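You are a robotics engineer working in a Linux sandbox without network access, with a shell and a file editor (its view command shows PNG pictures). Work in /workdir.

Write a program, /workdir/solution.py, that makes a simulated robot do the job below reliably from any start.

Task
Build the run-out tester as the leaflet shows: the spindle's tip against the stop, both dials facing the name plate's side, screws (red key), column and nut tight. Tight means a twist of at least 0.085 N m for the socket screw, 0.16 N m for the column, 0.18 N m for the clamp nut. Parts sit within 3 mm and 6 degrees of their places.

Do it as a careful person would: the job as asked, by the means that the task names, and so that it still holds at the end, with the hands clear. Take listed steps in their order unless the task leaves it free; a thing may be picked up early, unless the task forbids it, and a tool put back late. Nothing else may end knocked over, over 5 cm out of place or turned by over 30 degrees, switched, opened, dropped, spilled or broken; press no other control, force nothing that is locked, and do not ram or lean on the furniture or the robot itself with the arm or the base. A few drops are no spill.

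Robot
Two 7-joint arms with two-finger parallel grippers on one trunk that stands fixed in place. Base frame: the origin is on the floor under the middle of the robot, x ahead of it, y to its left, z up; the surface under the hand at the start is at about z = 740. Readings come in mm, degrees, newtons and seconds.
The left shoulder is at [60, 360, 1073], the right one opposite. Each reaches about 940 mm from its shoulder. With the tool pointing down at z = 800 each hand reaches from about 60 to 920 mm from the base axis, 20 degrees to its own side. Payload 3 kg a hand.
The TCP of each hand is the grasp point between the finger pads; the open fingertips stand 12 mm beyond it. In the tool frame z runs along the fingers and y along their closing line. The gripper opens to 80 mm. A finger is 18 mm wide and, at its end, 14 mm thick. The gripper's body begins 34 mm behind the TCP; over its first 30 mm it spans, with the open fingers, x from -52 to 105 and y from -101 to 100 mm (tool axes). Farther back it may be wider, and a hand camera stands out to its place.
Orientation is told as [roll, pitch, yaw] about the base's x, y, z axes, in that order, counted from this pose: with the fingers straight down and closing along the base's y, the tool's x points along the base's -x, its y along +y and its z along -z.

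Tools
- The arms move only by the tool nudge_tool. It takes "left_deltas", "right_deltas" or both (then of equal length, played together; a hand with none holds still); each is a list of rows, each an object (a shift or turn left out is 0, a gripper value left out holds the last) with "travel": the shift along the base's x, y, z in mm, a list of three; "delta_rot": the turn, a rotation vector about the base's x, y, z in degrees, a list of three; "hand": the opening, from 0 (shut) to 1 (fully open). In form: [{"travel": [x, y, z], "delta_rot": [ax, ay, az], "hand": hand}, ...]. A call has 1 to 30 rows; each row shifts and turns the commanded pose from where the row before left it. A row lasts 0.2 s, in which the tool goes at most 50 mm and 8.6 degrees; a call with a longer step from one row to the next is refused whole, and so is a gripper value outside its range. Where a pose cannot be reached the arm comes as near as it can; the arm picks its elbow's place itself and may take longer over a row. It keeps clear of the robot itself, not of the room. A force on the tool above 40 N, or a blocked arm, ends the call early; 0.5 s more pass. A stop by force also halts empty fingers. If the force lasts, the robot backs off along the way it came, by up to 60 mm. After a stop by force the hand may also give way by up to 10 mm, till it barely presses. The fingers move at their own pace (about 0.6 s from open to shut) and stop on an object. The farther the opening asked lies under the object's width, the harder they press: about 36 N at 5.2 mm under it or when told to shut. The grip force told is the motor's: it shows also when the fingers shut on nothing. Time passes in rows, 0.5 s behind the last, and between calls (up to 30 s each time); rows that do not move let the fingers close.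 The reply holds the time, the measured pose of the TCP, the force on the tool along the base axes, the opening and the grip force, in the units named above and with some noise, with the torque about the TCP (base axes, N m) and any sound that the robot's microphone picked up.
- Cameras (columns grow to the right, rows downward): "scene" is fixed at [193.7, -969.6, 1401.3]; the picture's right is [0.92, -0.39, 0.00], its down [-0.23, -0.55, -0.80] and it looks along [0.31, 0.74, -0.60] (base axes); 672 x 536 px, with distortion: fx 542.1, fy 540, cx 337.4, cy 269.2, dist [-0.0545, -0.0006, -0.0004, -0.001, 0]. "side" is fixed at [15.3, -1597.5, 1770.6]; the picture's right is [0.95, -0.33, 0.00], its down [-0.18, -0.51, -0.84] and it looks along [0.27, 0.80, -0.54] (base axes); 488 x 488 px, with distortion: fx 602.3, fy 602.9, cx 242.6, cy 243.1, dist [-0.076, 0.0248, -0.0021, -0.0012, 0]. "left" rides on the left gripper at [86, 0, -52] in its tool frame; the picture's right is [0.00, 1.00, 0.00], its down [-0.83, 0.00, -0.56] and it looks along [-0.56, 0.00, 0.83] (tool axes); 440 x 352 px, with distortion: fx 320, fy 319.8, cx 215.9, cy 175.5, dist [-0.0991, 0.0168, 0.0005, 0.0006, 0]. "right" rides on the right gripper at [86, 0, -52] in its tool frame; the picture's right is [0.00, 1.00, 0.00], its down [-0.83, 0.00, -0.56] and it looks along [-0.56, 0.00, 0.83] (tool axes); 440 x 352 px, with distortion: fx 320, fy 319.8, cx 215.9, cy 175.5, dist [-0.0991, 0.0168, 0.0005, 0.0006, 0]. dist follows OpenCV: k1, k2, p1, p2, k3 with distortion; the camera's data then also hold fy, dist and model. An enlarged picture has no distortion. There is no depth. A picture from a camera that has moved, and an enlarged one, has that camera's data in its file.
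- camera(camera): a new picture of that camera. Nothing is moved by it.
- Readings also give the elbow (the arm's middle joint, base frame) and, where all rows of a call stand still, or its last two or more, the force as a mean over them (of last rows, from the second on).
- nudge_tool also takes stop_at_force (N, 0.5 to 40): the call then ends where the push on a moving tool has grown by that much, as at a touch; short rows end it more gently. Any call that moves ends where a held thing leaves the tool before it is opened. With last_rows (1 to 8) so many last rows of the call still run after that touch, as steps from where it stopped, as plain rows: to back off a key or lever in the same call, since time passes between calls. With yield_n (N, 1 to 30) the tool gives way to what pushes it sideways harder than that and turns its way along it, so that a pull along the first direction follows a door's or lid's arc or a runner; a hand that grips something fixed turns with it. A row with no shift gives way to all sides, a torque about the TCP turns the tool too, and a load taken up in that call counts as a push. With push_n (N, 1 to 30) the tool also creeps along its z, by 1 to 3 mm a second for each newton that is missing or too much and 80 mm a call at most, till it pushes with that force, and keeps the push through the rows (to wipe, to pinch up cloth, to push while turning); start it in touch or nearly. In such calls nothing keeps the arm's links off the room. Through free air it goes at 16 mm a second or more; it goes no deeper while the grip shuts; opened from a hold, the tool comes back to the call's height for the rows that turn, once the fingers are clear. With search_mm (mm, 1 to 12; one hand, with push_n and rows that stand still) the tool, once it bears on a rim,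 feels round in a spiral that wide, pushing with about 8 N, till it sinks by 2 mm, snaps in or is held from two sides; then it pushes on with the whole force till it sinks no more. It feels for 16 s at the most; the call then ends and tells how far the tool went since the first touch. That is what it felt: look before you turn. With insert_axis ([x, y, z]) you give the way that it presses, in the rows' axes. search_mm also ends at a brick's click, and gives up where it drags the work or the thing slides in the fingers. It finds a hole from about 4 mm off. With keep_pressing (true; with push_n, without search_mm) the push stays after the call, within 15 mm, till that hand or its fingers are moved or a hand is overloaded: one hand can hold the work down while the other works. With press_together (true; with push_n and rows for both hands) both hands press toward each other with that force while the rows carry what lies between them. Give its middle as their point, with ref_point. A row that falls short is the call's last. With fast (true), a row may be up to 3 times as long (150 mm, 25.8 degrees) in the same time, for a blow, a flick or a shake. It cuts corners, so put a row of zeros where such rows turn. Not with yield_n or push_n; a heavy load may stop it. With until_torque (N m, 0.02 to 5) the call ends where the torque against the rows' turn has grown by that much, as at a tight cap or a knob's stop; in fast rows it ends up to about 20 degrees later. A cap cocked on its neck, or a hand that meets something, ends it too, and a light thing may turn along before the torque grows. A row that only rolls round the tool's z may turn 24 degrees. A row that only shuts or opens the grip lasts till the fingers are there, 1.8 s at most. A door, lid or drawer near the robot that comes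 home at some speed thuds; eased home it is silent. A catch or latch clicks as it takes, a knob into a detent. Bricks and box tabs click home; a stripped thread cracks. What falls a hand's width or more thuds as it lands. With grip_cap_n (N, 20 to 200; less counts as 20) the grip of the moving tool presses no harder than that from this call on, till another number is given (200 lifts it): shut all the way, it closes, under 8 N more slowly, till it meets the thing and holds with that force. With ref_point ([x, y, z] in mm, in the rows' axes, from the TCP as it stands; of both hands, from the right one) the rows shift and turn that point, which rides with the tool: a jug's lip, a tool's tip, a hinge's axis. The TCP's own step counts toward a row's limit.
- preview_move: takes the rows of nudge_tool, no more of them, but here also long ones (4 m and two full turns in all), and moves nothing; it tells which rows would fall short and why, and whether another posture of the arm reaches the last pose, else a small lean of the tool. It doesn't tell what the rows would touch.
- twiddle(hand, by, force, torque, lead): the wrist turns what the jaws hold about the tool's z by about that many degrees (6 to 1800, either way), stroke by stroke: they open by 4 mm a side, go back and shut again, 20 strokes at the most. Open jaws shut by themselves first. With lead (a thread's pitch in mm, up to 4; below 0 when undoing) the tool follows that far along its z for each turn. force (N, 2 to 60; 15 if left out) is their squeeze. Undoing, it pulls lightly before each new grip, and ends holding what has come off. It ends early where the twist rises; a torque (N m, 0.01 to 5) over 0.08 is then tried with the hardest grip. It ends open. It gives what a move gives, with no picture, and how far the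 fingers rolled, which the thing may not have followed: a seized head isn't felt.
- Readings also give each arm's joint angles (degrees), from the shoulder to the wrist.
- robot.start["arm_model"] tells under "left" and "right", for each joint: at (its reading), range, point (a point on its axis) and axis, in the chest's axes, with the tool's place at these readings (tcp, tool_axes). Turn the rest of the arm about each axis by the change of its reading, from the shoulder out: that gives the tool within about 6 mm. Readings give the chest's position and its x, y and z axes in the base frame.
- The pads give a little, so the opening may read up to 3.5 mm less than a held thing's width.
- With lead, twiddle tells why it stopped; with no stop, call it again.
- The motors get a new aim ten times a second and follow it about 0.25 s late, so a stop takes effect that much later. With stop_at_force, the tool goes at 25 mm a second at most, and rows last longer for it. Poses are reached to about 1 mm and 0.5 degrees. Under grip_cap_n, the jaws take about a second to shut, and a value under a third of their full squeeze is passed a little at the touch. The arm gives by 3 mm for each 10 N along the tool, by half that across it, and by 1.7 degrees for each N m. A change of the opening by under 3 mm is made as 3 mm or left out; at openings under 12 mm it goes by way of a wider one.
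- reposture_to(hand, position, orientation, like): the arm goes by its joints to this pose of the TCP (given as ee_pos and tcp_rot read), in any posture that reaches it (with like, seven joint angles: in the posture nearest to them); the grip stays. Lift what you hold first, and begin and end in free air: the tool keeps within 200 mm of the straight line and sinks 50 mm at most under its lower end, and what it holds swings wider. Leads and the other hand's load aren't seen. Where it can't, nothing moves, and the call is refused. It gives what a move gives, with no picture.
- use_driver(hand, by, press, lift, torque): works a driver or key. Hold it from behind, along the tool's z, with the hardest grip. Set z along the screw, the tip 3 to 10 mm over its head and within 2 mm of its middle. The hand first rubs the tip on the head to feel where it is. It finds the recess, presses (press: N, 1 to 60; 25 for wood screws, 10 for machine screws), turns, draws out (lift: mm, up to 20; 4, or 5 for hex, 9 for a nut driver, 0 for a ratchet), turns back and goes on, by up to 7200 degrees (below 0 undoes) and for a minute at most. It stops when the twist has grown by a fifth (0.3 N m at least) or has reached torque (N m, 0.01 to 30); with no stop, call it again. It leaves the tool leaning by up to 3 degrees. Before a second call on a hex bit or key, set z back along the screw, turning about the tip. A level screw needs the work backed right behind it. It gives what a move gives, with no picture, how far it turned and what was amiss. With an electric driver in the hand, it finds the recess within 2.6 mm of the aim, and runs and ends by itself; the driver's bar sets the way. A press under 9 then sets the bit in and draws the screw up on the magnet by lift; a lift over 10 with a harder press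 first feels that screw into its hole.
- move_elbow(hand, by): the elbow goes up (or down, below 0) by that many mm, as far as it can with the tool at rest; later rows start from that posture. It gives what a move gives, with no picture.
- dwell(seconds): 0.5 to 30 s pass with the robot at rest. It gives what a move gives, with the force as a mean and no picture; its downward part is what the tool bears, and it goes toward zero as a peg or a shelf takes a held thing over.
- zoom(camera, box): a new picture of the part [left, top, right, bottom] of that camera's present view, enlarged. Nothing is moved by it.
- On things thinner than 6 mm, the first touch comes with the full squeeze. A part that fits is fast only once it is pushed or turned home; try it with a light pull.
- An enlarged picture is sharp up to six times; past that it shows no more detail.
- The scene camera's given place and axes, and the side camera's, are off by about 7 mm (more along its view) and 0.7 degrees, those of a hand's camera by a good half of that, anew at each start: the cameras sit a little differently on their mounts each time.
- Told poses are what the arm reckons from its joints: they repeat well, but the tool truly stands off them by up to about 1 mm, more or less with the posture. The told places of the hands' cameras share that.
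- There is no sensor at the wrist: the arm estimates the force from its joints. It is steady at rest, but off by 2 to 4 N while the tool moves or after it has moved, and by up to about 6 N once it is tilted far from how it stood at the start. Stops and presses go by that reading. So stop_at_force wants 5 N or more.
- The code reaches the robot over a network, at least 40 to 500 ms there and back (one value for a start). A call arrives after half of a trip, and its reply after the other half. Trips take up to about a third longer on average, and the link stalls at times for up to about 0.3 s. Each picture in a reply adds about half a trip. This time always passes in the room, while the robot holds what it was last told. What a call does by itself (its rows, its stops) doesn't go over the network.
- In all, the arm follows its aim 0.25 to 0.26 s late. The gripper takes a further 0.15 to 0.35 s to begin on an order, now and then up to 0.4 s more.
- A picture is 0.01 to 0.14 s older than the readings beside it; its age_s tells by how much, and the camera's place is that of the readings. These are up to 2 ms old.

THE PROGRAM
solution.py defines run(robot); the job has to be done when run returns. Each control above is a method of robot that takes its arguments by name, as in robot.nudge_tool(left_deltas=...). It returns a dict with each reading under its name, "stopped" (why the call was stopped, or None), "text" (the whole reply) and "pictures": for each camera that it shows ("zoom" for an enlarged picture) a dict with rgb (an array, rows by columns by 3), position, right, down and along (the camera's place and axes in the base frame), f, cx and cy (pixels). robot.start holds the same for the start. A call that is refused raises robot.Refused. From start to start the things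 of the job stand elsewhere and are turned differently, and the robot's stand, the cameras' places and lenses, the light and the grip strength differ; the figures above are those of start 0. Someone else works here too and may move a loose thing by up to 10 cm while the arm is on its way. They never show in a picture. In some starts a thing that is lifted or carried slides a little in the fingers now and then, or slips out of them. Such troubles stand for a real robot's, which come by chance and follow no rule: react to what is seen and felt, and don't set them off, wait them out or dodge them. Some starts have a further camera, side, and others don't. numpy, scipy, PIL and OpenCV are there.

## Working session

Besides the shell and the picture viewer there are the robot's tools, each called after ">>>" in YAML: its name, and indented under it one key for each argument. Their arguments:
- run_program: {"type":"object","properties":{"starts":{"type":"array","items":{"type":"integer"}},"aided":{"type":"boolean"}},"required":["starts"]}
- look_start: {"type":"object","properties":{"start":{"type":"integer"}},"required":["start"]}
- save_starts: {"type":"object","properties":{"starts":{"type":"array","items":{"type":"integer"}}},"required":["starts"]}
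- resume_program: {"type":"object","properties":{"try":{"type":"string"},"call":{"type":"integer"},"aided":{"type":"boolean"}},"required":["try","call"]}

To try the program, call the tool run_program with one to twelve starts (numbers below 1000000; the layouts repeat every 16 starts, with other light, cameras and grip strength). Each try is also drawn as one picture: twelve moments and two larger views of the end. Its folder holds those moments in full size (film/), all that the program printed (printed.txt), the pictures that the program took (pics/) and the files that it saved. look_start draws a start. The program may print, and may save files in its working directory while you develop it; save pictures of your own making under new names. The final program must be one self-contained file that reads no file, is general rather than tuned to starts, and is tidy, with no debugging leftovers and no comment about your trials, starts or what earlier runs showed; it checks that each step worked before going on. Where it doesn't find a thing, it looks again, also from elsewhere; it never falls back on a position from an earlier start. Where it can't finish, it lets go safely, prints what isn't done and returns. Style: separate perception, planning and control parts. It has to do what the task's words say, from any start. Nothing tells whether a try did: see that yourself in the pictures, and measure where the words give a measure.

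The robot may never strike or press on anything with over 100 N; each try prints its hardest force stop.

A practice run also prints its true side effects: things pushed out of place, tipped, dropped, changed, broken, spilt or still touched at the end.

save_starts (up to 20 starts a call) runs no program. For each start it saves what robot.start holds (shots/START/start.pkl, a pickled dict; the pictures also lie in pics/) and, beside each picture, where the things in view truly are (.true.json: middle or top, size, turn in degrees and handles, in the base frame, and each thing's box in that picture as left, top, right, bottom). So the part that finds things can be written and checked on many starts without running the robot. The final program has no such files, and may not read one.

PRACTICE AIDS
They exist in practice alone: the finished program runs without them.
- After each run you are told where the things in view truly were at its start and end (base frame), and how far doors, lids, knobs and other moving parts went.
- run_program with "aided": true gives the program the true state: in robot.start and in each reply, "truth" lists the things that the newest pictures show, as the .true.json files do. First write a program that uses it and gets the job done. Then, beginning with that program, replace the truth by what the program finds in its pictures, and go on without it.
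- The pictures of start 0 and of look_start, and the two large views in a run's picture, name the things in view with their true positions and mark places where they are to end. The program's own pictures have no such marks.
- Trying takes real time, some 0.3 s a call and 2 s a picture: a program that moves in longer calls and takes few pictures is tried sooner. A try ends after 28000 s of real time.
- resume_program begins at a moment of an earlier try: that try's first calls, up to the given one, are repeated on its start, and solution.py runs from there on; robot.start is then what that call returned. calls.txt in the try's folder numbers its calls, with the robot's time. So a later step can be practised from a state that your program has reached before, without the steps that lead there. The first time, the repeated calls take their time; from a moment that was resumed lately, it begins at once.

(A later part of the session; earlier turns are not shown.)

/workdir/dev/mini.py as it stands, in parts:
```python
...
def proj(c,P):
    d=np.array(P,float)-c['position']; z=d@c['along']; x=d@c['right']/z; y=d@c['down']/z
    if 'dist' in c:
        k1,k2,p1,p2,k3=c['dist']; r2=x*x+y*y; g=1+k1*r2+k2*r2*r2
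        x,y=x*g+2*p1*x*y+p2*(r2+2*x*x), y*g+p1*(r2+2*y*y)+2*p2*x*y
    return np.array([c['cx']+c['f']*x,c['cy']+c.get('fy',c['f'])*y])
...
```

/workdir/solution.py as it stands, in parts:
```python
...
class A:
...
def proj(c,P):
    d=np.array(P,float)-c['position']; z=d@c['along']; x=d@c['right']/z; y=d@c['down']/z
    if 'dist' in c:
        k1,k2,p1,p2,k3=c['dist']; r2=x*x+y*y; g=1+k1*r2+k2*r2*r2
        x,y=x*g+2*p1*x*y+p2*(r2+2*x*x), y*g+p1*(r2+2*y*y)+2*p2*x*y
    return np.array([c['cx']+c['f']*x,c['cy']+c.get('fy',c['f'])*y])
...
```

>>> run_program:
  starts: [1,2,4]

```text
start 1: the program ran to its end; ended at 29 s after 31 calls; force stops 0; side effects: none; picture: runs/006_start1/film.png
truly, at the start (base frame, mm): tester base middle [414.0, 79.0, 751.0], turned -13.0 degrees; vee block middle [263.0, 369.0, 767.0], turned -160.0 degrees; vee block middle [249.0, 464.0, 767.0], turned 17.0 degrees; end stop middle [443.0, 352.0, 782.0], turned -83.0 degrees; guide rod middle [450.0, 293.0, 800.0], turned -83.0 degrees; test spindle middle [524.0, 388.0, 770.0], turned 53.0 degrees; height sleeve middle [457.0, -179.0, 775.0], turned -130.0 degrees; gauge arm middle [330.0, -166.0, 766.0], turned 172.0 degrees; thrust washer middle [370.0, -162.0, 754.0], turned 21.0 degrees; dial indicator middle [558.0, -311.0, 759.0], turned 19.0 degrees; dial indicator middle [382.0, -360.0, 759.0], turned 75.0 degrees; socket screw middle [331.0, 425.0, 754.0], turned -159.0 degrees; socket screw middle [384.0, 391.0, 754.0], turned 97.0 degrees; column middle [457.0, -291.0, 761.0], turned 16.0 degrees; clamp nut middle [301.0, -278.0, 760.0], turned 13.0 degrees; red tee key middle [336.0, 278.0, 806.0], turned -83.0 degrees
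truly, at the end (base frame, mm): tester base middle [414.0, 79.0, 751.0], turned -13.0 degrees; vee block middle [263.0, 369.0, 767.0], turned -160.0 degrees; vee block middle [249.0, 464.0, 767.0], turned 17.0 degrees; end stop middle [443.0, 352.0, 782.0], turned -83.0 degrees; guide rod middle [450.0, 293.0, 800.0], turned -83.0 degrees; test spindle middle [524.0, 388.0, 770.0], turned 53.0 degrees; height sleeve middle [457.0, -179.0, 775.0], turned -130.0 degrees; gauge arm middle [330.0, -166.0, 766.0], turned 172.0 degrees; thrust washer middle [370.0, -162.0, 754.0], turned 21.0 degrees; dial indicator middle [558.0, -311.0, 759.0], turned 19.0 degrees; dial indicator middle [382.0, -360.0, 759.0], turned 75.0 degrees; socket screw middle [331.0, 425.0, 754.0], turned -159.0 degrees; socket screw middle [384.0, 391.0, 754.0], turned 97.0 degrees; column middle [457.0, -291.0, 761.0], turned 16.0 degrees; clamp nut middle [301.0, -278.0, 760.0], turned 13.0 degrees; red tee key middle [336.0, 278.0, 806.0], turned -83.0 degrees
go 3.9 None [450.0, 101.0, 999.7] [0.0, 0.0, 0.1] [1.5, 0.5, -0.3] 39.9 0.1
zero 5.4 None [450.0, 99.5, 999.9] [0.0, 0.0, 0.1] [0.8, 0.4, -0.4] 39.9 0.0
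zero 6.1 None [450.0, 99.6, 999.8] [0.0, 0.0, 0.1] [0.8, 0.3, -0.4] 39.9 0.0
zero 6.9 None [450.0, 99.6, 999.8] [0.0, 0.0, 0.1] [0.8, 0.3, -0.4] 39.9 0.1
[0.3, 0, 0] 7.6 None [450.0, 99.6, 999.8] [0.0, 0.0, 0.1] [0.8, 0.3, -0.4] 39.9 0.0
[0.3, 0, 0] 8.3 None [450.0, 99.6, 999.8] [0.0, 0.0, 0.1] [0.8, 0.4, -0.3] 39.9 0.0
[0.3, 0, 0] 9.1 None [451.0, 100.5, 999.9] [0.0, 0.0, 0.1] [1.1, -0.3, -0.4] 39.9 0.1
[-0.3, 0, 0] 9.8 None [450.9, 100.4, 999.9] [0.0, 0.0, 0.1] [1.1, -0.3, -0.4] 39.9 0.1
[-0.3, 0, 0] 10.6 None [450.9, 100.4, 999.9] [0.0, 0.0, 0.1] [1.2, -0.3, -0.4] 39.9 0.0
[-0.3, 0, 0] 11.4 None [450.1, 99.5, 999.7] [0.0, 0.0, 0.1] [1.5, 0.2, -1.5] 39.9 0.0
[0, 0, -0.5] 12.1 None [450.1, 99.6, 999.8] [0.0, 0.0, 0.1] [1.5, 0.2, -1.4] 39.9 0.0
[0, 0, -0.5] 12.9 None [450.1, 99.6, 999.7] [0.0, 0.0, 0.1] [1.5, 0.3, -1.5] 39.9 0.0
[0, 0, 1] 13.6 None [450.1, 99.6, 999.8] [0.0, 0.0, 0.1] [1.6, 0.3, -1.5] 39.9 0.1
[0, 30, 0] 14.3 None [450.2, 129.8, 1000.5] [-0.1, 0.0, 0.1] [1.6, 0.6, -1.4] 39.9 0.1
[0, -30, 0] 15.1 None [449.9, 100.2, 1000.7] [0.2, 0.0, 0.1] [1.5, 1.3, -0.5] 39.9 0.1
[0, 0, 0] 15.8 None [450.0, 99.9, 1000.6] [0.0, 0.0, 0.1] [1.3, 1.4, -1.0] 39.9 0.0
look 19.0 None [449.9, 100.1, 1000.8] [0.0, 0.0, 0.1] [-0.3, 2.1, -1.3] 39.9 0.1
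look 19.9 None [450.0, 99.7, 1000.7] [0.0, 0.0, 0.1] [0.5, 0.9, -1.4] 39.9 0.2
look 23.5 None [450.0, 100.1, 999.6] [-0.2, 0.1, -89.9] [1.3, 1.3, -2.1] 39.9 0.2
look 24.3 None [449.8, 99.8, 999.6] [-0.1, 0.1, -89.9] [1.7, 1.6, -2.3] 39.9 0.0
x 27.9 None [450.7, 100.3, 999.0] [-90.0, 0.0, 0.3] [0.9, 1.0, -3.7] 39.9 0.0
look 28.7 None [450.7, 100.3, 999.0] [-89.9, -0.1, 0.2] [1.2, 1.3, -2.9] 39.9 0.1

start 2: the program ran to its end; ended at 34 s after 31 calls; force stops 0; side effects: none; picture: runs/006_start2/film.png
truly, at the start (base frame, mm): tester base middle [450.0, 22.0, 751.0], turned 127.0 degrees; vee block middle [593.0, 346.0, 747.0], turned 23.0 degrees; vee block middle [380.0, 380.0, 767.0], turned -25.0 degrees; end stop middle [430.0, 291.0, 782.0], turned -91.0 degrees; guide rod middle [429.0, 231.0, 800.0], turned -91.0 degrees; test spindle middle [515.0, 315.0, 770.0], turned 38.0 degrees; height sleeve middle [566.0, -176.0, 775.0], turned -130.0 degrees; gauge arm middle [322.0, -213.0, 766.0], turned 180.0 degrees; thrust washer middle [257.0, -133.0, 751.0], turned 114.0 degrees; dial indicator middle [595.0, -347.0, 758.0], turned 178.0 degrees; dial indicator middle [436.0, -400.0, 761.0], turned 46.0 degrees; socket screw middle [443.0, 431.0, 754.0], turned 105.0 degrees; socket screw middle [474.0, 384.0, 754.0], turned 72.0 degrees; column middle [487.0, -414.0, 756.0], turned -145.0 degrees; clamp nut middle [289.0, -316.0, 760.0], turned -51.0 degrees; red tee key middle [314.0, 232.0, 806.0], turned -91.0 degrees
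truly, at the end (base frame, mm): tester base middle [450.0, 22.0, 751.0], turned 127.0 degrees; vee block middle [593.0, 346.0, 747.0], turned 23.0 degrees; vee block middle [380.0, 380.0, 767.0], turned -25.0 degrees; end stop middle [430.0, 291.0, 782.0], turned -91.0 degrees; guide rod middle [429.0, 231.0, 800.0], turned -91.0 degrees; test spindle middle [515.0, 315.0, 770.0], turned 38.0 degrees; height sleeve middle [566.0, -176.0, 775.0], turned -130.0 degrees; gauge arm middle [322.0, -213.0, 766.0], turned 180.0 degrees; thrust washer middle [257.0, -133.0, 751.0], turned 114.0 degrees; dial indicator middle [595.0, -347.0, 758.0], turned 178.0 degrees; dial indicator middle [436.0, -400.0, 761.0], turned 46.0 degrees; socket screw middle [443.0, 431.0, 754.0], turned 105.0 degrees; socket screw middle [474.0, 384.0, 754.0], turned 72.0 degrees; column middle [487.0, -414.0, 756.0], turned -145.0 degrees; clamp nut middle [289.0, -316.0, 760.0], turned -51.0 degrees; red tee key middle [314.0, 232.0, 806.0], turned -91.0 degrees
go 4.4 None [449.7, 99.6, 1000.1] [0.1, 0.0, 0.1] [0.5, -0.8, 0.0] 40.0 0.1
zero 5.3 None [449.7, 100.1, 1000.5] [0.0, 0.0, 0.1] [0.5, -0.8, 0.3] 40.0 0.2
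zero 6.1 None [449.7, 100.1, 1000.5] [0.0, 0.0, 0.0] [0.5, -0.7, 0.3] 40.0 0.0
zero 7.0 None [449.7, 100.1, 1000.5] [0.0, 0.0, 0.0] [0.6, -0.8, 0.3] 40.0 0.2
[0.3, 0, 0] 7.9 None [449.7, 100.1, 1000.5] [0.0, 0.0, 0.1] [0.5, -0.7, 0.4] 40.0 0.1
[0.3, 0, 0] 8.7 None [449.7, 100.1, 1000.5] [0.0, 0.0, 0.1] [0.6, -0.7, 0.4] 40.0 0.1
[0.3, 0, 0] 9.6 None [450.8, 99.7, 1000.1] [0.0, 0.0, 0.1] [0.7, -0.7, 0.3] 40.0 0.1
[-0.3, 0, 0] 10.5 None [450.7, 99.7, 1000.1] [0.0, 0.0, 0.0] [0.7, -0.7, 0.4] 40.0 0.0
[-0.3, 0, 0] 11.3 None [450.4, 100.0, 1000.1] [0.0, 0.0, 0.0] [1.0, -1.0, -0.1] 40.0 0.0
[-0.3, 0, 0] 12.2 None [450.4, 100.0, 1000.1] [0.0, 0.0, 0.0] [0.9, -0.8, 0.0] 40.0 0.2
[0, 0, -0.5] 13.1 None [450.4, 100.0, 1000.1] [0.0, 0.0, 0.0] [0.9, -0.8, -0.1] 40.0 0.1
[0, 0, -0.5] 13.9 None [450.3, 100.0, 999.1] [0.0, 0.0, 0.0] [0.9, -1.1, 0.3] 40.0 0.0
[0, 0, 1] 14.8 None [450.2, 100.0, 1000.1] [0.0, 0.0, 0.1] [0.9, -1.2, 0.1] 40.0 0.1
[0, 30, 0] 15.7 None [449.7, 130.1, 1000.3] [-0.1, -0.1, 0.0] [-0.4, -2.7, 0.9] 40.0 0.0
[0, -30, 0] 16.6 None [449.4, 100.1, 999.6] [0.1, 0.0, 0.1] [0.3, -1.6, 1.1] 40.0 0.0
[0, 0, 0] 17.6 None [449.4, 100.4, 999.7] [0.0, 0.0, 0.1] [0.6, -1.7, 1.1] 40.0 0.1
look 21.6 None [449.5, 100.1, 999.7] [0.0, 0.0, 0.0] [0.6, -1.2, 1.1] 40.0 0.0
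look 23.0 None [449.5, 100.1, 999.6] [0.0, 0.0, 0.0] [1.2, -0.8, 1.1] 40.0 0.1
look 27.0 None [449.7, 100.1, 999.9] [-0.2, 0.0, -90.0] [0.6, -0.7, 1.1] 40.0 0.1
look 28.2 None [449.7, 100.2, 999.9] [-0.1, 0.0, -90.0] [0.7, -1.3, 1.5] 40.0 0.1
x 32.1 None [450.8, 100.8, 1000.0] [-89.7, -0.1, -0.1] [1.0, -1.1, -1.0] 40.0 0.0
look 33.0 None [450.3, 100.8, 1000.1] [-89.7, -0.1, -0.1] [0.9, -1.8, -0.5] 40.0 0.1

start 4: the program ran to its end; ended at 28 s after 31 calls; force stops 0; side effects: none; picture: runs/006_start4/film.png
truly, at the start (base frame, mm): tester base middle [451.0, 73.0, 751.0], turned 9.0 degrees; vee block middle [308.0, 297.0, 757.0], turned 4.0 degrees; vee block middle [359.0, 392.0, 767.0], turned 3.0 degrees; end stop middle [505.0, 336.0, 782.0], turned -87.0 degrees; guide rod middle [509.0, 277.0, 800.0], turned -87.0 degrees; test spindle middle [589.0, 367.0, 770.0], turned 49.0 degrees; height sleeve middle [528.0, -274.0, 775.0], turned -147.0 degrees; gauge arm middle [399.0, -188.0, 766.0], turned 177.0 degrees; thrust washer middle [494.0, -82.0, 744.0], turned -156.0 degrees; dial indicator middle [285.0, -132.0, 749.0], turned 144.0 degrees; dial indicator middle [667.0, -95.0, 749.0], turned 46.0 degrees; socket screw middle [431.0, 450.0, 754.0], turned 108.0 degrees; socket screw middle [481.0, 410.0, 754.0], turned -137.0 degrees; column middle [407.0, -390.0, 756.0], turned -66.0 degrees; clamp nut middle [341.0, -365.0, 760.0], turned 141.0 degrees; red tee key middle [394.0, 270.0, 806.0], turned -87.0 degrees
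truly, at the end (base frame, mm): tester base middle [451.0, 73.0, 751.0], turned 9.0 degrees; vee block middle [308.0, 297.0, 757.0], turned 4.0 degrees; vee block middle [359.0, 392.0, 767.0], turned 3.0 degrees; end stop middle [505.0, 336.0, 782.0], turned -87.0 degrees; guide rod middle [509.0, 277.0, 800.0], turned -87.0 degrees; test spindle middle [589.0, 367.0, 770.0], turned 49.0 degrees; height sleeve middle [528.0, -274.0, 775.0], turned -147.0 degrees; gauge arm middle [399.0, -188.0, 766.0], turned 177.0 degrees; thrust washer middle [494.0, -82.0, 744.0], turned -156.0 degrees; dial indicator middle [285.0, -132.0, 749.0], turned 144.0 degrees; dial indicator middle [667.0, -95.0, 749.0], turned 46.0 degrees; socket screw middle [431.0, 450.0, 754.0], turned 108.0 degrees; socket screw middle [481.0, 410.0, 754.0], turned -137.0 degrees; column middle [407.0, -390.0, 756.0], turned -66.0 degrees; clamp nut middle [341.0, -365.0, 760.0], turned 141.0 degrees; red tee key middle [394.0, 270.0, 806.0], turned -87.0 degrees
go 3.4 None [449.4, 99.3, 999.5] [0.1, 0.0, 0.1] [-1.1, 1.9, 0.5] 40.0 0.1
zero 4.1 None [449.5, 100.2, 999.7] [-0.1, 0.0, 0.0] [-1.5, 2.1, 0.2] 40.0 0.1
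zero 4.9 None [449.5, 100.3, 999.8] [-0.1, 0.0, 0.0] [-1.3, 1.8, 0.6] 40.0 0.1
zero 5.7 None [449.5, 100.3, 999.8] [-0.1, 0.0, 0.0] [-1.2, 2.1, 0.4] 40.0 0.1
[0.3, 0, 0] 6.4 None [449.5, 100.3, 999.8] [-0.1, 0.0, 0.0] [-1.3, 1.9, 0.7] 40.0 0.0
[0.3, 0, 0] 7.2 None [449.5, 100.3, 999.8] [-0.1, 0.0, 0.0] [-1.4, 2.0, 0.4] 40.0 0.0
[0.3, 0, 0] 8.0 None [450.3, 99.7, 999.8] [-0.1, 0.0, 0.0] [-1.5, 1.4, 0.5] 40.0 0.1
[-0.3, 0, 0] 8.7 None [450.2, 99.7, 999.8] [-0.1, 0.0, 0.0] [-1.7, 1.4, 0.7] 40.0 0.1
[-0.3, 0, 0] 9.5 None [449.5, 100.0, 999.7] [-0.1, 0.0, 0.0] [-0.6, 1.0, -0.2] 40.0 0.1
[-0.3, 0, 0] 10.3 None [449.5, 100.0, 999.7] [-0.1, 0.0, 0.0] [-0.5, 1.3, 0.0] 40.0 0.0
[0, 0, -0.5] 11.1 None [449.5, 100.0, 999.7] [-0.1, 0.0, 0.0] [-0.4, 1.4, 0.0] 40.0 0.1
[0, 0, -0.5] 11.8 None [449.4, 100.2, 998.8] [-0.1, 0.0, 0.0] [-1.2, 1.2, 1.0] 40.0 0.0
[0, 0, 1] 12.6 None [449.4, 100.3, 999.9] [-0.1, 0.0, 0.0] [-1.0, 0.5, 0.2] 40.0 0.0
[0, 30, 0] 13.4 None [449.4, 130.2, 999.9] [-0.2, -0.1, 0.0] [-0.1, 0.0, -0.2] 40.0 0.0
[0, -30, 0] 14.1 None [449.7, 100.4, 999.5] [0.1, 0.0, 0.1] [-0.2, 0.6, 0.6] 40.0 0.1
[0, 0, 0] 14.9 None [449.6, 100.6, 999.6] [-0.1, 0.0, 0.0] [0.2, 0.7, 0.6] 40.0 0.0
look 18.1 None [449.3, 100.4, 999.9] [-0.1, -0.1, 0.0] [0.1, 1.0, -1.0] 40.0 0.0
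look 19.0 None [449.2, 100.3, 999.8] [-0.1, -0.1, 0.0] [0.3, 0.7, -0.8] 40.0 0.0
look 22.8 None [450.7, 100.2, 1000.1] [-0.1, 0.0, -89.9] [0.4, 1.7, -0.7] 40.0 0.0
look 23.6 None [450.4, 100.0, 1000.2] [-0.1, 0.0, -89.9] [0.0, 1.6, -0.9] 40.0 0.1
x 27.3 None [450.9, 100.9, 1000.1] [-89.7, 0.1, 0.0] [-0.2, 3.6, 1.4] 40.0 0.0
look 28.1 None [450.7, 100.8, 1000.2] [-89.6, -0.1, -0.1] [-1.1, 3.9, 1.3] 40.0 0.1
```

```bash
cd /workdir; ls -ld --time-style=full-iso runs/*/calls.txt | tail -3; d=$(ls -d runs/*start1|tail -1); cat $d/printed.txt; cat > /tmp/v.py <<E
import pickle, numpy as np, sys, cv2
sys.path.insert(0,'dev')
from mini import *
log=pickle.load(open('$d/log.pkl','rb'))
ims=[]
for k,((p,R),w,c) in enumerate(log):
    im=cv2.resize(c['rgb'],None,fx=1.5,fy=1.5,interpolation=cv2.INTER_CUBIC)
    g=50 if c['f']<500 else 10
    u=[0,1,0] if k in(3,4) else [1,0,0]; v=[0,0,1] if k<5 else [0,1,0]
    u=np.array(u);v=np.array(v)
    for i in range(-20,21):
        for j in range(-20,21):
            q=proj(c,p+R@(u*i*g+v*j*g))*1.5
            if abs(q).max()<1000: cv2.circle(im,(int(q[0]),int(q[1])),2 if (i or j) else 4,(255,0,0),-1)
    ims.append(im[:526])
ims.append(ims[0]*0);ims.append(ims[0]*0)
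M=np.vstack([np.hstack(ims[i:i+3]) for i in (0,3,6)])
cv2.imwrite('/tmp/m.png',M[:,:,::-1])
E
python3 /tmp/v.py
```

```text
-rw-r--r-- 1 agent agent  591 1970-01-01 00:00:00.000000000 +0000 runs/006_start1/calls.txt
-rw-r--r-- 1 agent agent  592 1970-01-01 00:00:00.000000000 +0000 runs/006_start2/calls.txt
-rw-r--r-- 1 agent agent  590 1970-01-01 00:00:00.000000000 +0000 runs/006_start4/calls.txt
go 3.9 None [450.0, 101.0, 999.7] [0.0, 0.0, 0.1] [1.5, 0.5, -0.3] 39.9 0.1
zero 5.4 None [450.0, 99.5, 999.9] [0.0, 0.0, 0.1] [0.8, 0.4, -0.4] 39.9 0.0
zero 6.1 None [450.0, 99.6, 999.8] [0.0, 0.0, 0.1] [0.8, 0.3, -0.4] 39.9 0.0
zero 6.9 None [450.0, 99.6, 999.8] [0.0, 0.0, 0.1] [0.8, 0.3, -0.4] 39.9 0.1
[0.3, 0, 0] 7.6 None [450.0, 99.6, 999.8] [0.0, 0.0, 0.1] [0.8, 0.3, -0.4] 39.9 0.0
[0.3, 0, 0] 8.3 None [450.0, 99.6, 999.8] [0.0, 0.0, 0.1] [0.8, 0.4, -0.3] 39.9 0.0
[0.3, 0, 0] 9.1 None [451.0, 100.5, 999.9] [0.0, 0.0, 0.1] [1.1, -0.3, -0.4] 39.9 0.1
[-0.3, 0, 0] 9.8 None [450.9, 100.4, 999.9] [0.0, 0.0, 0.1] [1.1, -0.3, -0.4] 39.9 0.1
[-0.3, 0, 0] 10.6 None [450.9, 100.4, 999.9] [0.0, 0.0, 0.1] [1.2, -0.3, -0.4] 39.9 0.0
[-0.3, 0, 0] 11.4 None [450.1, 99.5, 999.7] [0.0, 0.0, 0.1] [1.5, 0.2, -1.5] 39.9 0.0
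[0, 0, -0.5] 12.1 None [450.1, 99.6, 999.8] [0.0, 0.0, 0.1] [1.5, 0.2, -1.4] 39.9 0.0
[0, 0, -0.5] 12.9 None [450.1, 99.6, 999.7] [0.0, 0.0, 0.1] [1.5, 0.3, -1.5] 39.9 0.0
[0, 0, 1] 13.6 None [450.1, 99.6, 999.8] [0.0, 0.0, 0.1] [1.6, 0.3, -1.5] 39.9 0.1
[0, 30, 0] 14.3 None [450.2, 129.8, 1000.5] [-0.1, 0.0, 0.1] [1.6, 0.6, -1.4] 39.9 0.1
[0, -30, 0] 15.1 None [449.9, 100.2, 1000.7] [0.2, 0.0, 0.1] [1.5, 1.3, -0.5] 39.9 0.1
[0, 0, 0] 15.8 None [450.0, 99.9, 1000.6] [0.0, 0.0, 0.1] [1.3, 1.4, -1.0] 39.9 0.0
look 19.0 None [449.9, 100.1, 1000.8] [0.0, 0.0, 0.1] [-0.3, 2.1, -1.3] 39.9 0.1
look 19.9 None [450.0, 99.7, 1000.7] [0.0, 0.0, 0.1] [0.5, 0.9, -1.4] 39.9 0.2
look 23.5 None [450.0, 100.1, 999.6] [-0.2, 0.1, -89.9] [1.3, 1.3, -2.1] 39.9 0.2
look 24.3 None [449.8, 99.8, 999.6] [-0.1, 0.1, -89.9] [1.7, 1.6, -2.3] 39.9 0.0
x 27.9 None [450.7, 100.3, 999.0] [-90.0, 0.0, 0.3] [0.9, 1.0, -3.7] 39.9 0.0
look 28.7 None [450.7, 100.3, 999.0] [-89.9, -0.1, 0.2] [1.2, 1.3, -2.9] 39.9 0.1
```

View /tmp/m.png

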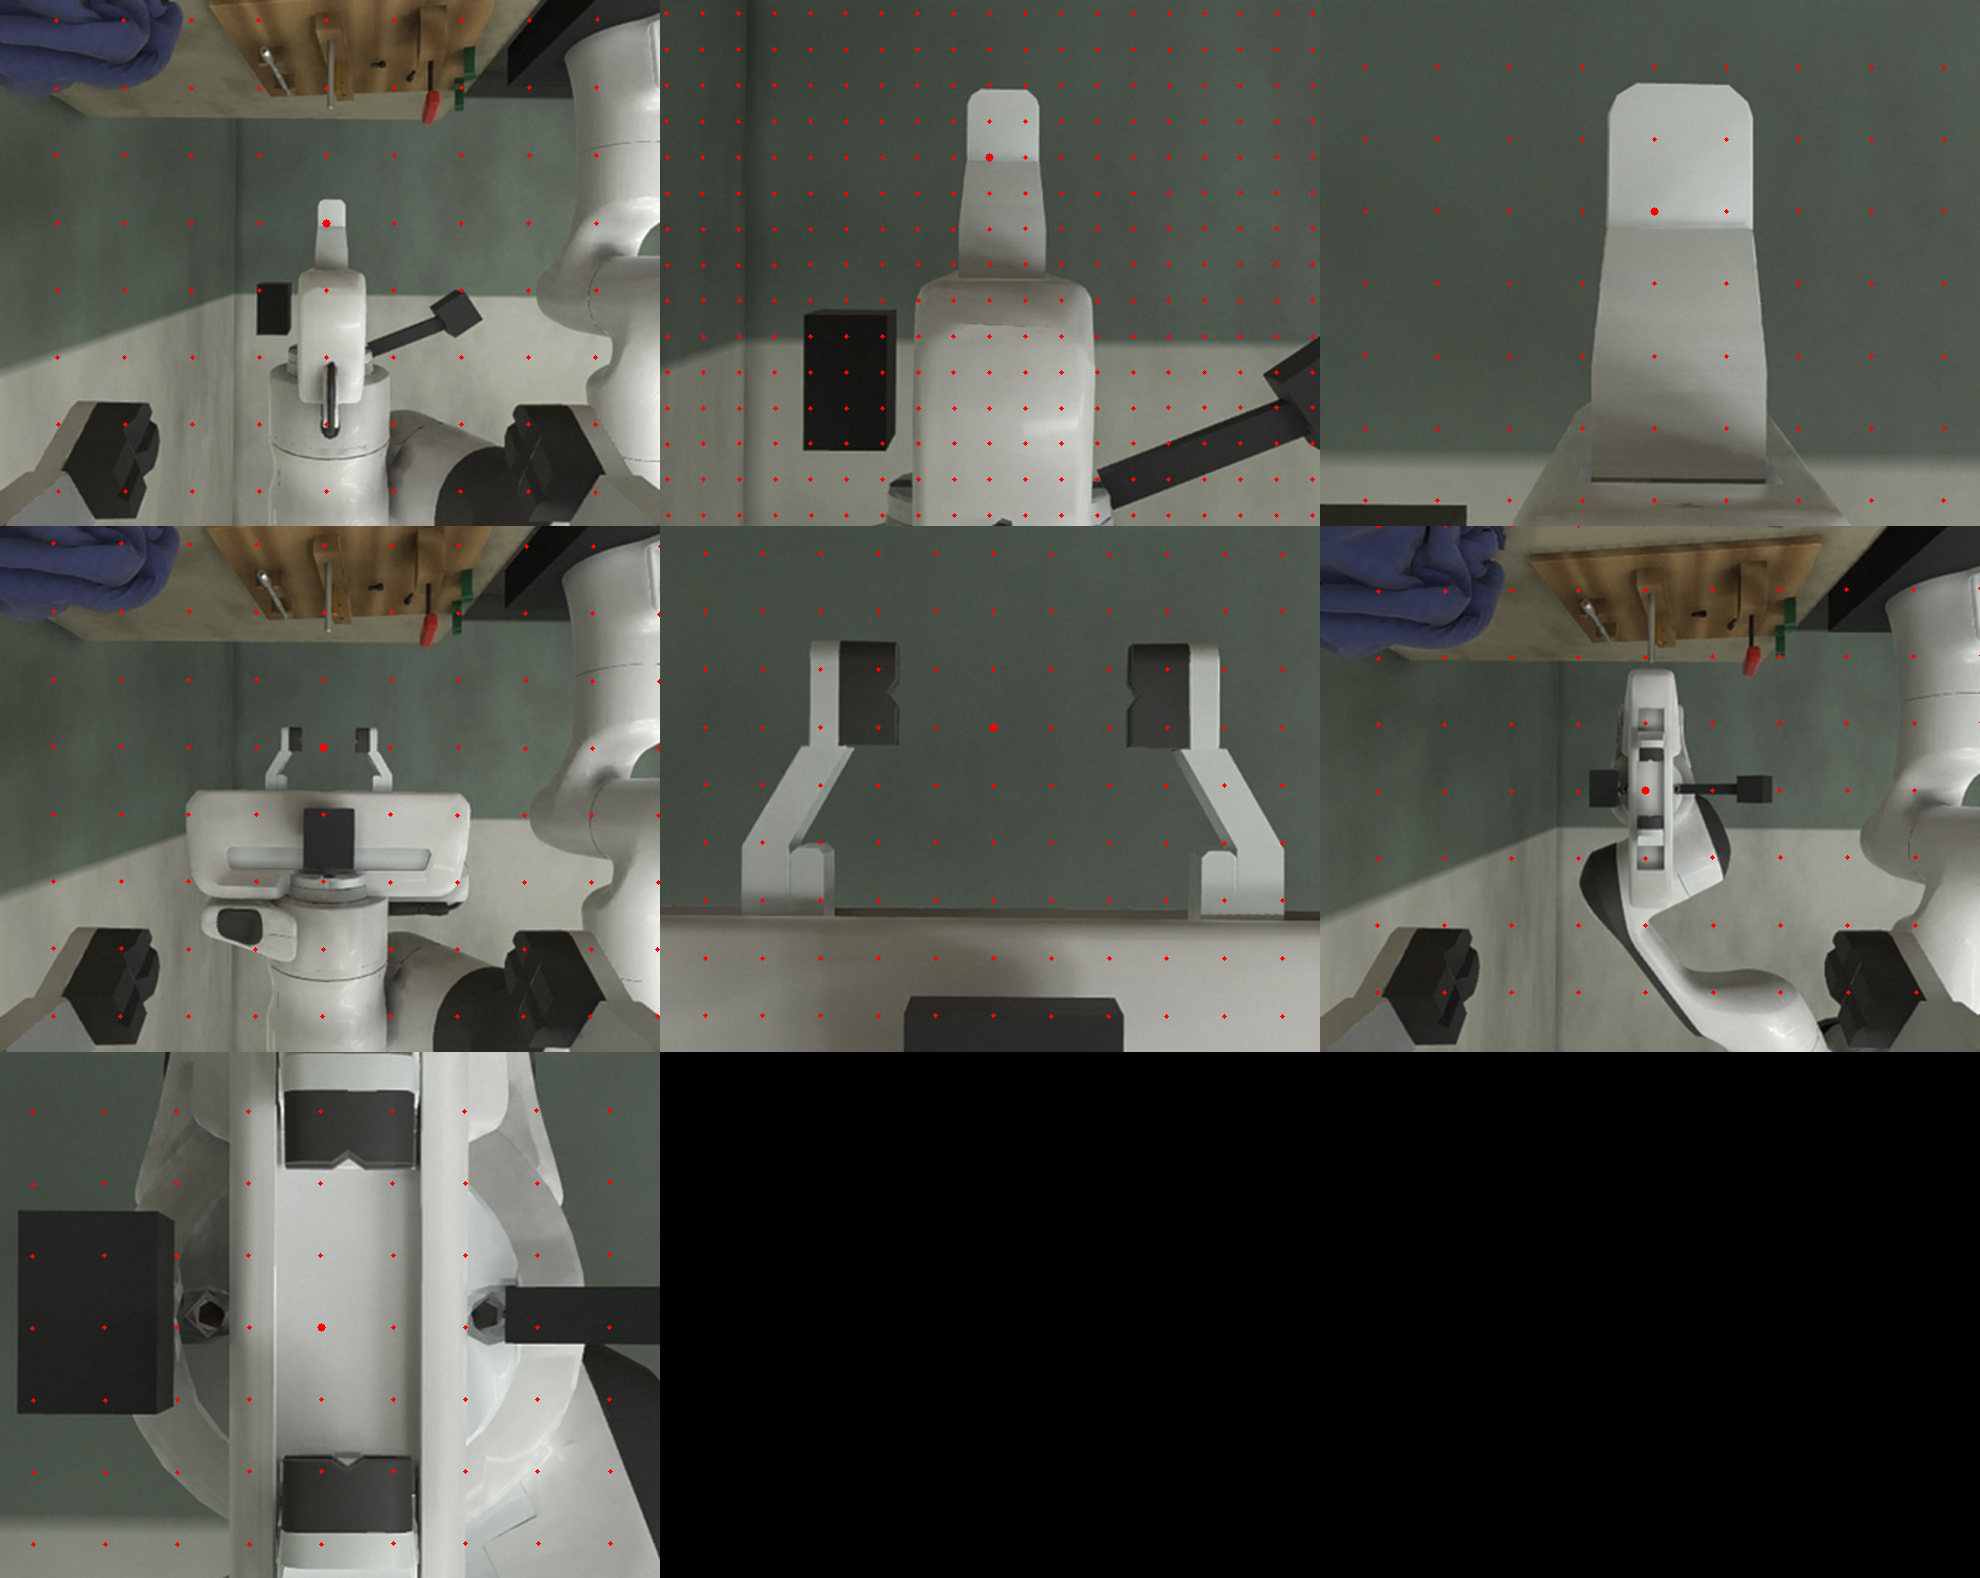

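```bash
cd /workdir
mkdir -p src; cat > src/10_geometry.py <<'E'
# ======================================================================================
# Geometry: poses are 4 x 4 matrices, lengths millimetres, angles degrees
# ======================================================================================

X, Y, Z = np.eye(3)


def unit(v):
    v = np.asarray(v, float)
    return v / np.maximum(np.linalg.norm(v, axis=-1, keepdims=True), 1e-12)


def turn(axis, degrees):
    """The rotation matrix of a turn about an axis."""
    return cv2.Rodrigues(unit(axis) * np.radians(degrees))[0]


def rotvec(R):
    return Rotation.from_matrix(R).as_rotvec(degrees=True)


def angle_between(a, b):
    return float(np.degrees(np.arccos(np.clip(unit(a) @ unit(b), -1, 1))))


def pose(p=(0, 0, 0), R=None):
    T = np.eye(4)
    T[:3, 3] = p
    if R is not None:
        T[:3, :3] = R
    return T


def spin(axis, degrees):
    """The pose that is only a turn."""
    return pose(R=turn(axis, degrees))


def frame(z, x):
    """The rotation whose z axis is z and whose x axis is as near to x as can be."""
    z = unit(z)
    x = np.asarray(x, float) - z * (z @ x)
    if np.linalg.norm(x) < 1e-6:
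        x = np.cross(z, X if abs(z[0]) < 0.9 else Y)
    x = unit(x)
    return np.column_stack([x, np.cross(z, x), z])


def inverse(T):
    return pose(-T[:3, :3].T @ T[:3, 3], T[:3, :3].T)


def apply(T, points):
    return np.asarray(points, float) @ T[:3, :3].T + T[:3, 3]


def shifted(T, d):
    """The pose moved by d along the base's axes."""
    return pose(T[:3, 3] + d, T[:3, :3])


def twisted(T, step, about):
    """The pose moved by step[:3] and turned by step[3:] (radians) about a point."""
    R = cv2.Rodrigues(np.asarray(step[3:], float))[0]
    return pose(R @ (T[:3, 3] - about) + about + step[:3], R @ T[:3, :3])


def gap(A, B):
    """The distance and the angle between two poses."""
    cosine = (np.trace(A[:3, :3].T @ B[:3, :3]) - 1) / 2
    return float(np.linalg.norm(A[:3, 3] - B[:3, 3])), float(np.degrees(np.arccos(np.clip(cosine, -1, 1))))


def heading(v):
    return float(np.degrees(np.arctan2(v[1], v[0])))


class Shape:
    """A rigid thing as edges for the cameras, convex solids for sight lines, and skin points."""

    FACETS = 14

    def __init__(self, spacing):
        self.spacing = spacing
        self.points, self.tangents = np.zeros((0, 3)), np.zeros((0, 3))
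        self.limb_centres, self.limb_axes, self.limb_radii = np.zeros((0, 3)), np.zeros((0, 3)), np.zeros(0)
        self.planes, self.first_plane = np.zeros((0, 4)), []
        self.skin = np.zeros((0, 3))
        self.solid_centres = []

    @property
    def centre(self):
        return (self.skin.min(0) + self.skin.max(0)) / 2

    @property
    def radius(self):
        return float(np.linalg.norm(self.skin - self.centre, axis=1).max())

    def _steps(self, length, spacing=None, least=1):
        n = max(least, int(round(length / (spacing or self.spacing))))
        return (np.arange(n) + 0.5) / n

    def _edge(self, points, tangents):
        self.points = np.vstack([self.points, points])
        self.tangents = np.vstack([self.tangents, np.broadcast_to(tangents, np.shape(points))])

    def _solid(self, corners):
        hull = ConvexHull(corners)
        planes = np.unique(hull.equations.round(5), axis=0)
        self.first_plane.append(len(self.planes))
        self.planes = np.vstack([self.planes, planes])
        self.solid_centres.append(corners.mean(0))
        skin = [corners]
        for a, b, c in corners[hull.simplices]:
            n = int(np.ceil(max(np.linalg.norm(b - a), np.linalg.norm(c - a), np.linalg.norm(c - b)) / SKIN_STEP))
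            i, j = np.nonzero(np.add.outer(np.arange(n + 1), np.arange(n + 1)) <= n)
            skin.append(a + np.outer(i / n, b - a) + np.outer(j / n, c - a))
        skin = np.vstack([self.skin] + skin)
        keep = np.unique(np.floor(skin / (0.7 * SKIN_STEP)).astype(int), axis=0, return_index=True)[1]
        self.skin = np.vstack([skin[keep], corners])

    def line(self, a, b):
        a, b = np.asarray(a, float), np.asarray(b, float)
        self._edge(a + np.outer(self._steps(np.linalg.norm(b - a)), b - a), unit(b - a))
        return self

    def loop(self, corners):
        for a, b in zip(corners, np.roll(corners, -1, axis=0)):
            self.line(a, b)
        return self

    def circle(self, centre, radius, axis=Z):
        R = frame(axis, X)
        a = 2 * np.pi * self._steps(2 * np.pi * radius, least=12)
        self._edge(centre + radius * (np.outer(np.cos(a), R[:, 0]) + np.outer(np.sin(a), R[:, 1])),
                   np.outer(-np.sin(a), R[:, 0]) + np.outer(np.cos(a), R[:, 1]))
        return self

    def prism(self, outline, along, pieces=None):
        """An outline swept along a vector; pieces lists its convex parts by corner numbers."""
        outline = np.asarray(outline, float)
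        self.loop(outline).loop(outline + along)
        for corner in outline:
            self.line(corner, corner + along)
        for piece in pieces or [range(len(outline))]:
            corners = outline[list(piece)]
            self._solid(np.vstack([corners, corners + along]))
        return self

    def box(self, xs, ys, zs):
        return self.prism(rectangle(xs, ys, zs[0]), Z * (zs[1] - zs[0]))

    def turned(self, *sections, centre=(0, 0, 0), axis=Z):
        """Coaxial cylinders, each as (radius, from, to, chamfer at from, chamfer at to)."""
        R, centre = frame(axis, X), np.asarray(centre, float)
        a = 2 * np.pi * np.arange(self.FACETS) / self.FACETS
        ring = np.outer(np.cos(a), R[:, 0]) + np.outer(np.sin(a), R[:, 1])
        for radius, z0, z1, c0, c1 in sections:
            rims = [(radius - c0, z0), (radius, z0 + c0), (radius, z1 - c1), (radius - c1, z1)]
            for r, z in rims[0 if c0 else 1:4 if c1 else 3]:
                self.circle(centre + z * R[:, 2], r, axis)
            self._solid(np.vstack([centre + z * R[:, 2] + r * ring for r, z in rims]))
            along = z0 + c0 + (z1 - c1 - z0 - c0) * self._steps(z1 - c1 - z0 - c0)
            for side in (radius, -radius):
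                self.limb_centres = np.vstack([self.limb_centres, centre + np.outer(along, R[:, 2])])
                self.limb_axes = np.vstack([self.limb_axes, np.tile(R[:, 2], (len(along), 1))])
                self.limb_radii = np.append(self.limb_radii, np.full(len(along), side))
        return self

    def edges(self, eye):
        """All edge points with their tangents, the outlines of cylinders as seen from eye included."""
        ray = eye - self.limb_centres
        ray -= self.limb_axes * np.sum(ray * self.limb_axes, axis=1, keepdims=True)
        sine = np.clip(np.abs(self.limb_radii) / (np.linalg.norm(ray, axis=1) + 1e-9), 0, 1)[:, None]
        ray = unit(ray)
        limbs = (self.limb_centres + np.abs(self.limb_radii)[:, None] * sine * ray
                 + self.limb_radii[:, None] * np.sqrt(1 - sine ** 2) * np.cross(self.limb_axes, ray))
        return np.vstack([self.points, limbs]), np.vstack([self.tangents, self.limb_axes])

    def hides(self, points, eye, shrink=0.15):
        """Which points lie in or behind this shape as seen from eye."""
        normals = self.planes[:, :3].astype(np.float32)
        depth = -(points.astype(np.float32) @ normals.T + (self.planes[:, 3] + shrink).astype(np.float32))
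        slope = (eye - points).astype(np.float32) @ normals.T
        slope[np.abs(slope) < 1e-6] = 1e-6
        t = depth / slope
        enter = np.maximum.reduceat(np.where(slope < 0, t, 0), self.first_plane, axis=1)
        leave = np.minimum.reduceat(np.where(slope > 0, t, 1), self.first_plane, axis=1)
        return (leave > enter).any(axis=1)

    def distance(self, points):
        """A lower bound of the points' distance from the shape, negative inside."""
        d = points @ self.planes[:, :3].T + self.planes[:, 3]
        return np.maximum.reduceat(d, self.first_plane, axis=1).min(axis=1)


SKIN_STEP = 4.0


def rectangle(xs, ys, z):
    return np.array([[xs[0], ys[0], z], [xs[1], ys[0], z], [xs[1], ys[1], z], [xs[0], ys[1], z]], float)
E
cat > src/00_head.py <<'E'
"""Builds the run-out tester with two arms and their hand cameras."""

import itertools
from dataclasses import dataclass, field

import cv2
import numpy as np
from scipy.spatial import ConvexHull, cKDTree
from scipy.spatial.transform import Rotation
E
cat > src/30_view.py <<'E'
# ======================================================================================
# Perception: pictures, and the fit of a shape's edges to them
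# ======================================================================================

class View:
    """One picture with its camera. mount corrects the camera's told place, in its own axes."""

    def __init__(self, picture, mount=None):
        self.rgb = np.asarray(picture["rgb"])
        u, _, vt = np.linalg.svd(np.column_stack([picture["right"], picture["down"], picture["along"]]))
        self.told = pose(picture["position"], u @ vt)
        self.place(np.eye(4) if mount is None else mount)
        self.f = np.array([picture["f"], picture.get("fy", picture["f"])], float)
        self.c = np.array([picture["cx"], picture["cy"]], float)
        self.dist = np.asarray(picture.get("dist", np.zeros(5)), float)
        self.size = np.array(self.rgb.shape[1::-1])
        self.tones = np.sqrt(cv2.GaussianBlur(self.rgb.astype(np.float32), (0, 0), 0.7) + 6) * 16
        self.blockers = []

    def place(self, mount):
        self.T = self.told @ mount
        self.eye = self.T[:3, 3]

    def project(self, points):
        """Pixel positions of base-frame points; points behind the camera land far outside."""
        q = (points - self.eye) @ self.T[:3, :3]
        z = np.maximum(q[..., 2], 1e-3)
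        x, y = q[..., 0] / z, q[..., 1] / z
        if self.dist.any():
            k1, k2, p1, p2, _ = self.dist
            r2 = np.minimum(x * x + y * y, 1.5)
            g = 1 + r2 * (k1 + r2 * k2)
            x, y = x * g + 2 * p1 * x * y + p2 * (r2 + 2 * x * x), y * g + p1 * (r2 + 2 * y * y) + 2 * p2 * x * y
        return np.stack([x, y], axis=-1) * self.f + self.c - PIXEL_ORIGIN

    def rays(self, pixels):
        K = np.array([[self.f[0], 0, self.c[0]], [0, self.f[1], self.c[1]], [0, 0, 1]])
        pixels = np.asarray(pixels, float).reshape(-1, 1, 2) + PIXEL_ORIGIN
        xy = cv2.undistortPoints(pixels, K, self.dist)[:, 0]
        return unit(np.column_stack([xy, np.ones(len(xy))]) @ self.T[:3, :3].T)

    def on_level(self, pixels, z):
        """Where the sight lines of pixels meet a level plane."""
        rays = self.rays(pixels)
        return self.eye + rays * ((z - self.eye[2]) / np.minimum(rays[:, 2], -1e-3))[:, None]

    def inside(self, pixels, margin=0):
        return ((pixels >= margin) & (pixels <= self.size - 1 - margin)).all(axis=-1)

    def scale(self, point):
        """Pixels per millimetre at a point."""
        return self.f[0] / max((point - self.eye) @ self.T[:3, 2], 1.0)

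    def blocked(self, points, others=()):
        """Which points are hidden by the robot's fingers or by other (shape, pose) pairs."""
        hidden = np.zeros(len(points), bool)
        if len(points):
            middle = points.mean(0)
            spread = np.linalg.norm(points - middle, axis=1).max()
            sight = unit(self.eye - middle)
            for shape, T, shrink in [(s, T, -0.8) for s, T in self.blockers] + [(s, T, 0.5) for s, T in others]:
                off = apply(T, shape.centre) - middle
                if np.linalg.norm(off - sight * max(off @ sight, 0)) < spread + shape.radius:
                    back = inverse(T)
                    hidden |= shape.hides(apply(back, points), apply(back, self.eye), shrink)
        return hidden

    def outline(self, shape, T, others=(), stride=1):
        """The visible edge points of a shape: their places, pixels and normals in the picture."""
        eye = apply(inverse(T), self.eye)
        points, tangents = shape.edges(eye)
        points, tangents = points[::stride], tangents[::stride]
        seen = ~shape.hides(points, eye) & (np.abs(np.sum(unit(eye - points) * tangents, axis=1)) < 0.96)
        points, tangents = apply(T, points[seen]), tangents[seen] @ T[:3, :3].T
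        pixels = self.project(points)
        along = unit(self.project(points + 0.1 * tangents) - pixels)
        keep = self.inside(pixels, 3)
        keep[keep] = ~self.blocked(points[keep], others)
        return points[keep], pixels[keep], along[keep, ::-1] * (1, -1)

    def contrast(self, pixels, normals, reach, step):
        """Edge strength along the normals, from -reach to reach steps, and across them."""
        offsets = np.arange(-reach - 1, reach + 2) * step
        across = normals[:, ::-1] * (1, -1)
        image = self.tones if step <= 1 else cv2.GaussianBlur(self.tones, (0, 0), 0.5 * step)
        lanes = []
        for side in (-1, 0, 1):
            at = (pixels + across * side * max(step, 1))[:, None] + offsets[None, :, None] * normals[:, None]
            at = at.astype(np.float32)
            lanes.append(cv2.remap(image, at[..., 0], at[..., 1], cv2.INTER_LINEAR, borderMode=cv2.BORDER_REPLICATE))
        mean = sum(lanes) / 3
        along = colour_norm(mean[:, 2:] - mean[:, :-2])
        crosswise = colour_norm(lanes[2] - lanes[0])[:, 1:-1]
        return along, crosswise


PIXEL_ORIGIN = 0.5


def colour_norm(d):
    """The size of a colour difference, with hue counting more than brightness."""
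    grey = d.mean(axis=-1)
    return np.sqrt(grey ** 2 + 1.5 * ((d - grey[..., None]) ** 2).sum(axis=-1))


class Matches:
    """The picture edges that lie near a shape's edge points in one view."""

    def __init__(self, view, shape, T, reach_px, others=(), stride=1):
        self.view = view
        points, self.pixels, self.normals = view.outline(shape, T, others, stride)
        self.local = apply(inverse(T), points)
        self.count = len(points)
        if self.count:
            self.step = max(1.0, reach_px / 8)
            reach = int(np.ceil(reach_px / self.step)) + 1
            strength, crosswise = view.contrast(self.pixels, self.normals, reach, self.step)
            before, middle, after = strength[:, :-2], strength[:, 1:-1], strength[:, 2:]
            peak = (middle >= before) & (middle > after)
            fine = 0.5 * (before - after) / np.minimum(before - 2 * middle + after, -1e-6)
            self.offsets = (np.arange(1 - reach, reach) + np.clip(fine, -0.5, 0.5)) * self.step
            clean = np.maximum(middle - 0.7 * crosswise[:, 1:-1] - 1.0, 0)
            self.quality = peak * clean ** 2 / (clean ** 2 + EDGE_CONTRAST ** 2) * (0.7 + 0.3 * clean / (clean + 25))

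    def residuals(self, T, width):
        """For each point: the way to the likeliest edge in pixels, and the weight of that edge."""
        moved = np.sum((self.view.project(apply(T, self.local)) - self.pixels) * self.normals, axis=1)
        ways = self.offsets - moved[:, None]
        weights = self.quality / (1 + (ways / width) ** 2) ** 2
        best = weights.argmax(axis=1)[:, None]
        return np.take_along_axis(ways, best, 1)[:, 0], np.take_along_axis(weights, best, 1)[:, 0]

    def jacobian(self, T, about):
        """How the points move along their normals with a small shift and turn of the shape."""
        points = apply(T, self.local)
        q = (points - self.view.eye) @ self.view.T[:3, :3]
        n = self.normals * self.view.f / q[:, 2:]
        g = np.column_stack([n, -np.sum(n * q[:, :2], axis=1) / q[:, 2]]) @ self.view.T[:3, :3].T
        return np.hstack([g, np.cross(points - about, g)])


EDGE_CONTRAST = 5.0
E
cat > dev/lib.py <<'E'
import sys, glob, pickle, json, numpy as np, cv2
def load(upto='99'):
    src=''.join(open(f).read()+'\n\n' for f in sorted(glob.glob('/workdir/src/*.py')) if f.split('/')[-1][:2]<=upto)
    open('/tmp/_sol.py','w').write(src)
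    g={'__name__':'sol'}
    import types; m=types.ModuleType('sol'); sys.modules['sol']=m
    exec(compile(src,'/tmp/_sol.py','exec'),m.__dict__)
    return m
def draw(view,items,k=2,others=(),crop=None):
    im=cv2.resize(view.rgb,None,fx=k,fy=k,interpolation=cv2.INTER_CUBIC)
    cols=[(255,0,0),(0,255,0),(0,255,255),(255,0,255),(255,255,0)]
    for i,it in enumerate(items):
        sh,T=it[:2]; col=it[2] if len(it)>2 else cols[i%5]
        _,px,n=view.outline(sh,T,others)
        for p in px:
            q=(p+.5)*k-.5; cv2.circle(im,(int(q[0]*16),int(q[1]*16)),12,col,-1,cv2.LINE_AA,4)
    return im
def grid(ims,cols,out='/tmp/m.png'):
    H=max(i.shape[0] for i in ims);W=max(i.shape[1] for i in ims)
    M=np.zeros((H*((len(ims)+cols-1)//cols),W*cols,3),np.uint8)
    for k,i in enumerate(ims): M[H*(k//cols):H*(k//cols)+i.shape[0],W*(k%cols):W*(k%cols)+i.shape[1]]=i
    cv2.imwrite(out,M[:,:,::-1])
E
cat > /tmp/ortho.py <<'E'
import sys; sys.path.insert(0,'dev'); from lib import *
S=load(); from sol import *
log=pickle.load(open('runs/004_start0/log.pkl','rb'))
def ortho(i,c,yaw,z,half,k=2.4):
    v=View(log[i][3]); g=np.arange(-half,half,1/k)
    xx,yy=np.meshgrid(g,-g); P=apply(pose([*c,0],turn(Z,yaw)),np.stack([xx,yy,xx*0+z],-1))
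    px=v.project(P).astype(np.float32); im=cv2.remap(v.rgb,px[...,0],px[...,1],cv2.INTER_CUBIC)
    im=np.clip(im*1.5,0,255).astype(np.uint8)
    for a in range(-150,151,50):
        for b in range(-150,151,50): cv2.drawMarker(im,(int((a+half)*k),int((half-b)*k)),(255,0,0),0,7)
    return im
grid([ortho(32,(418,-417),-89,750,175),ortho(32,(418,-417),-89,796,175),ortho(56,(420,155),-95,750,175),ortho(56,(420,155),-95,772,175)],2)
E
python3 /tmp/ortho.py
```

```text
(no output)
```

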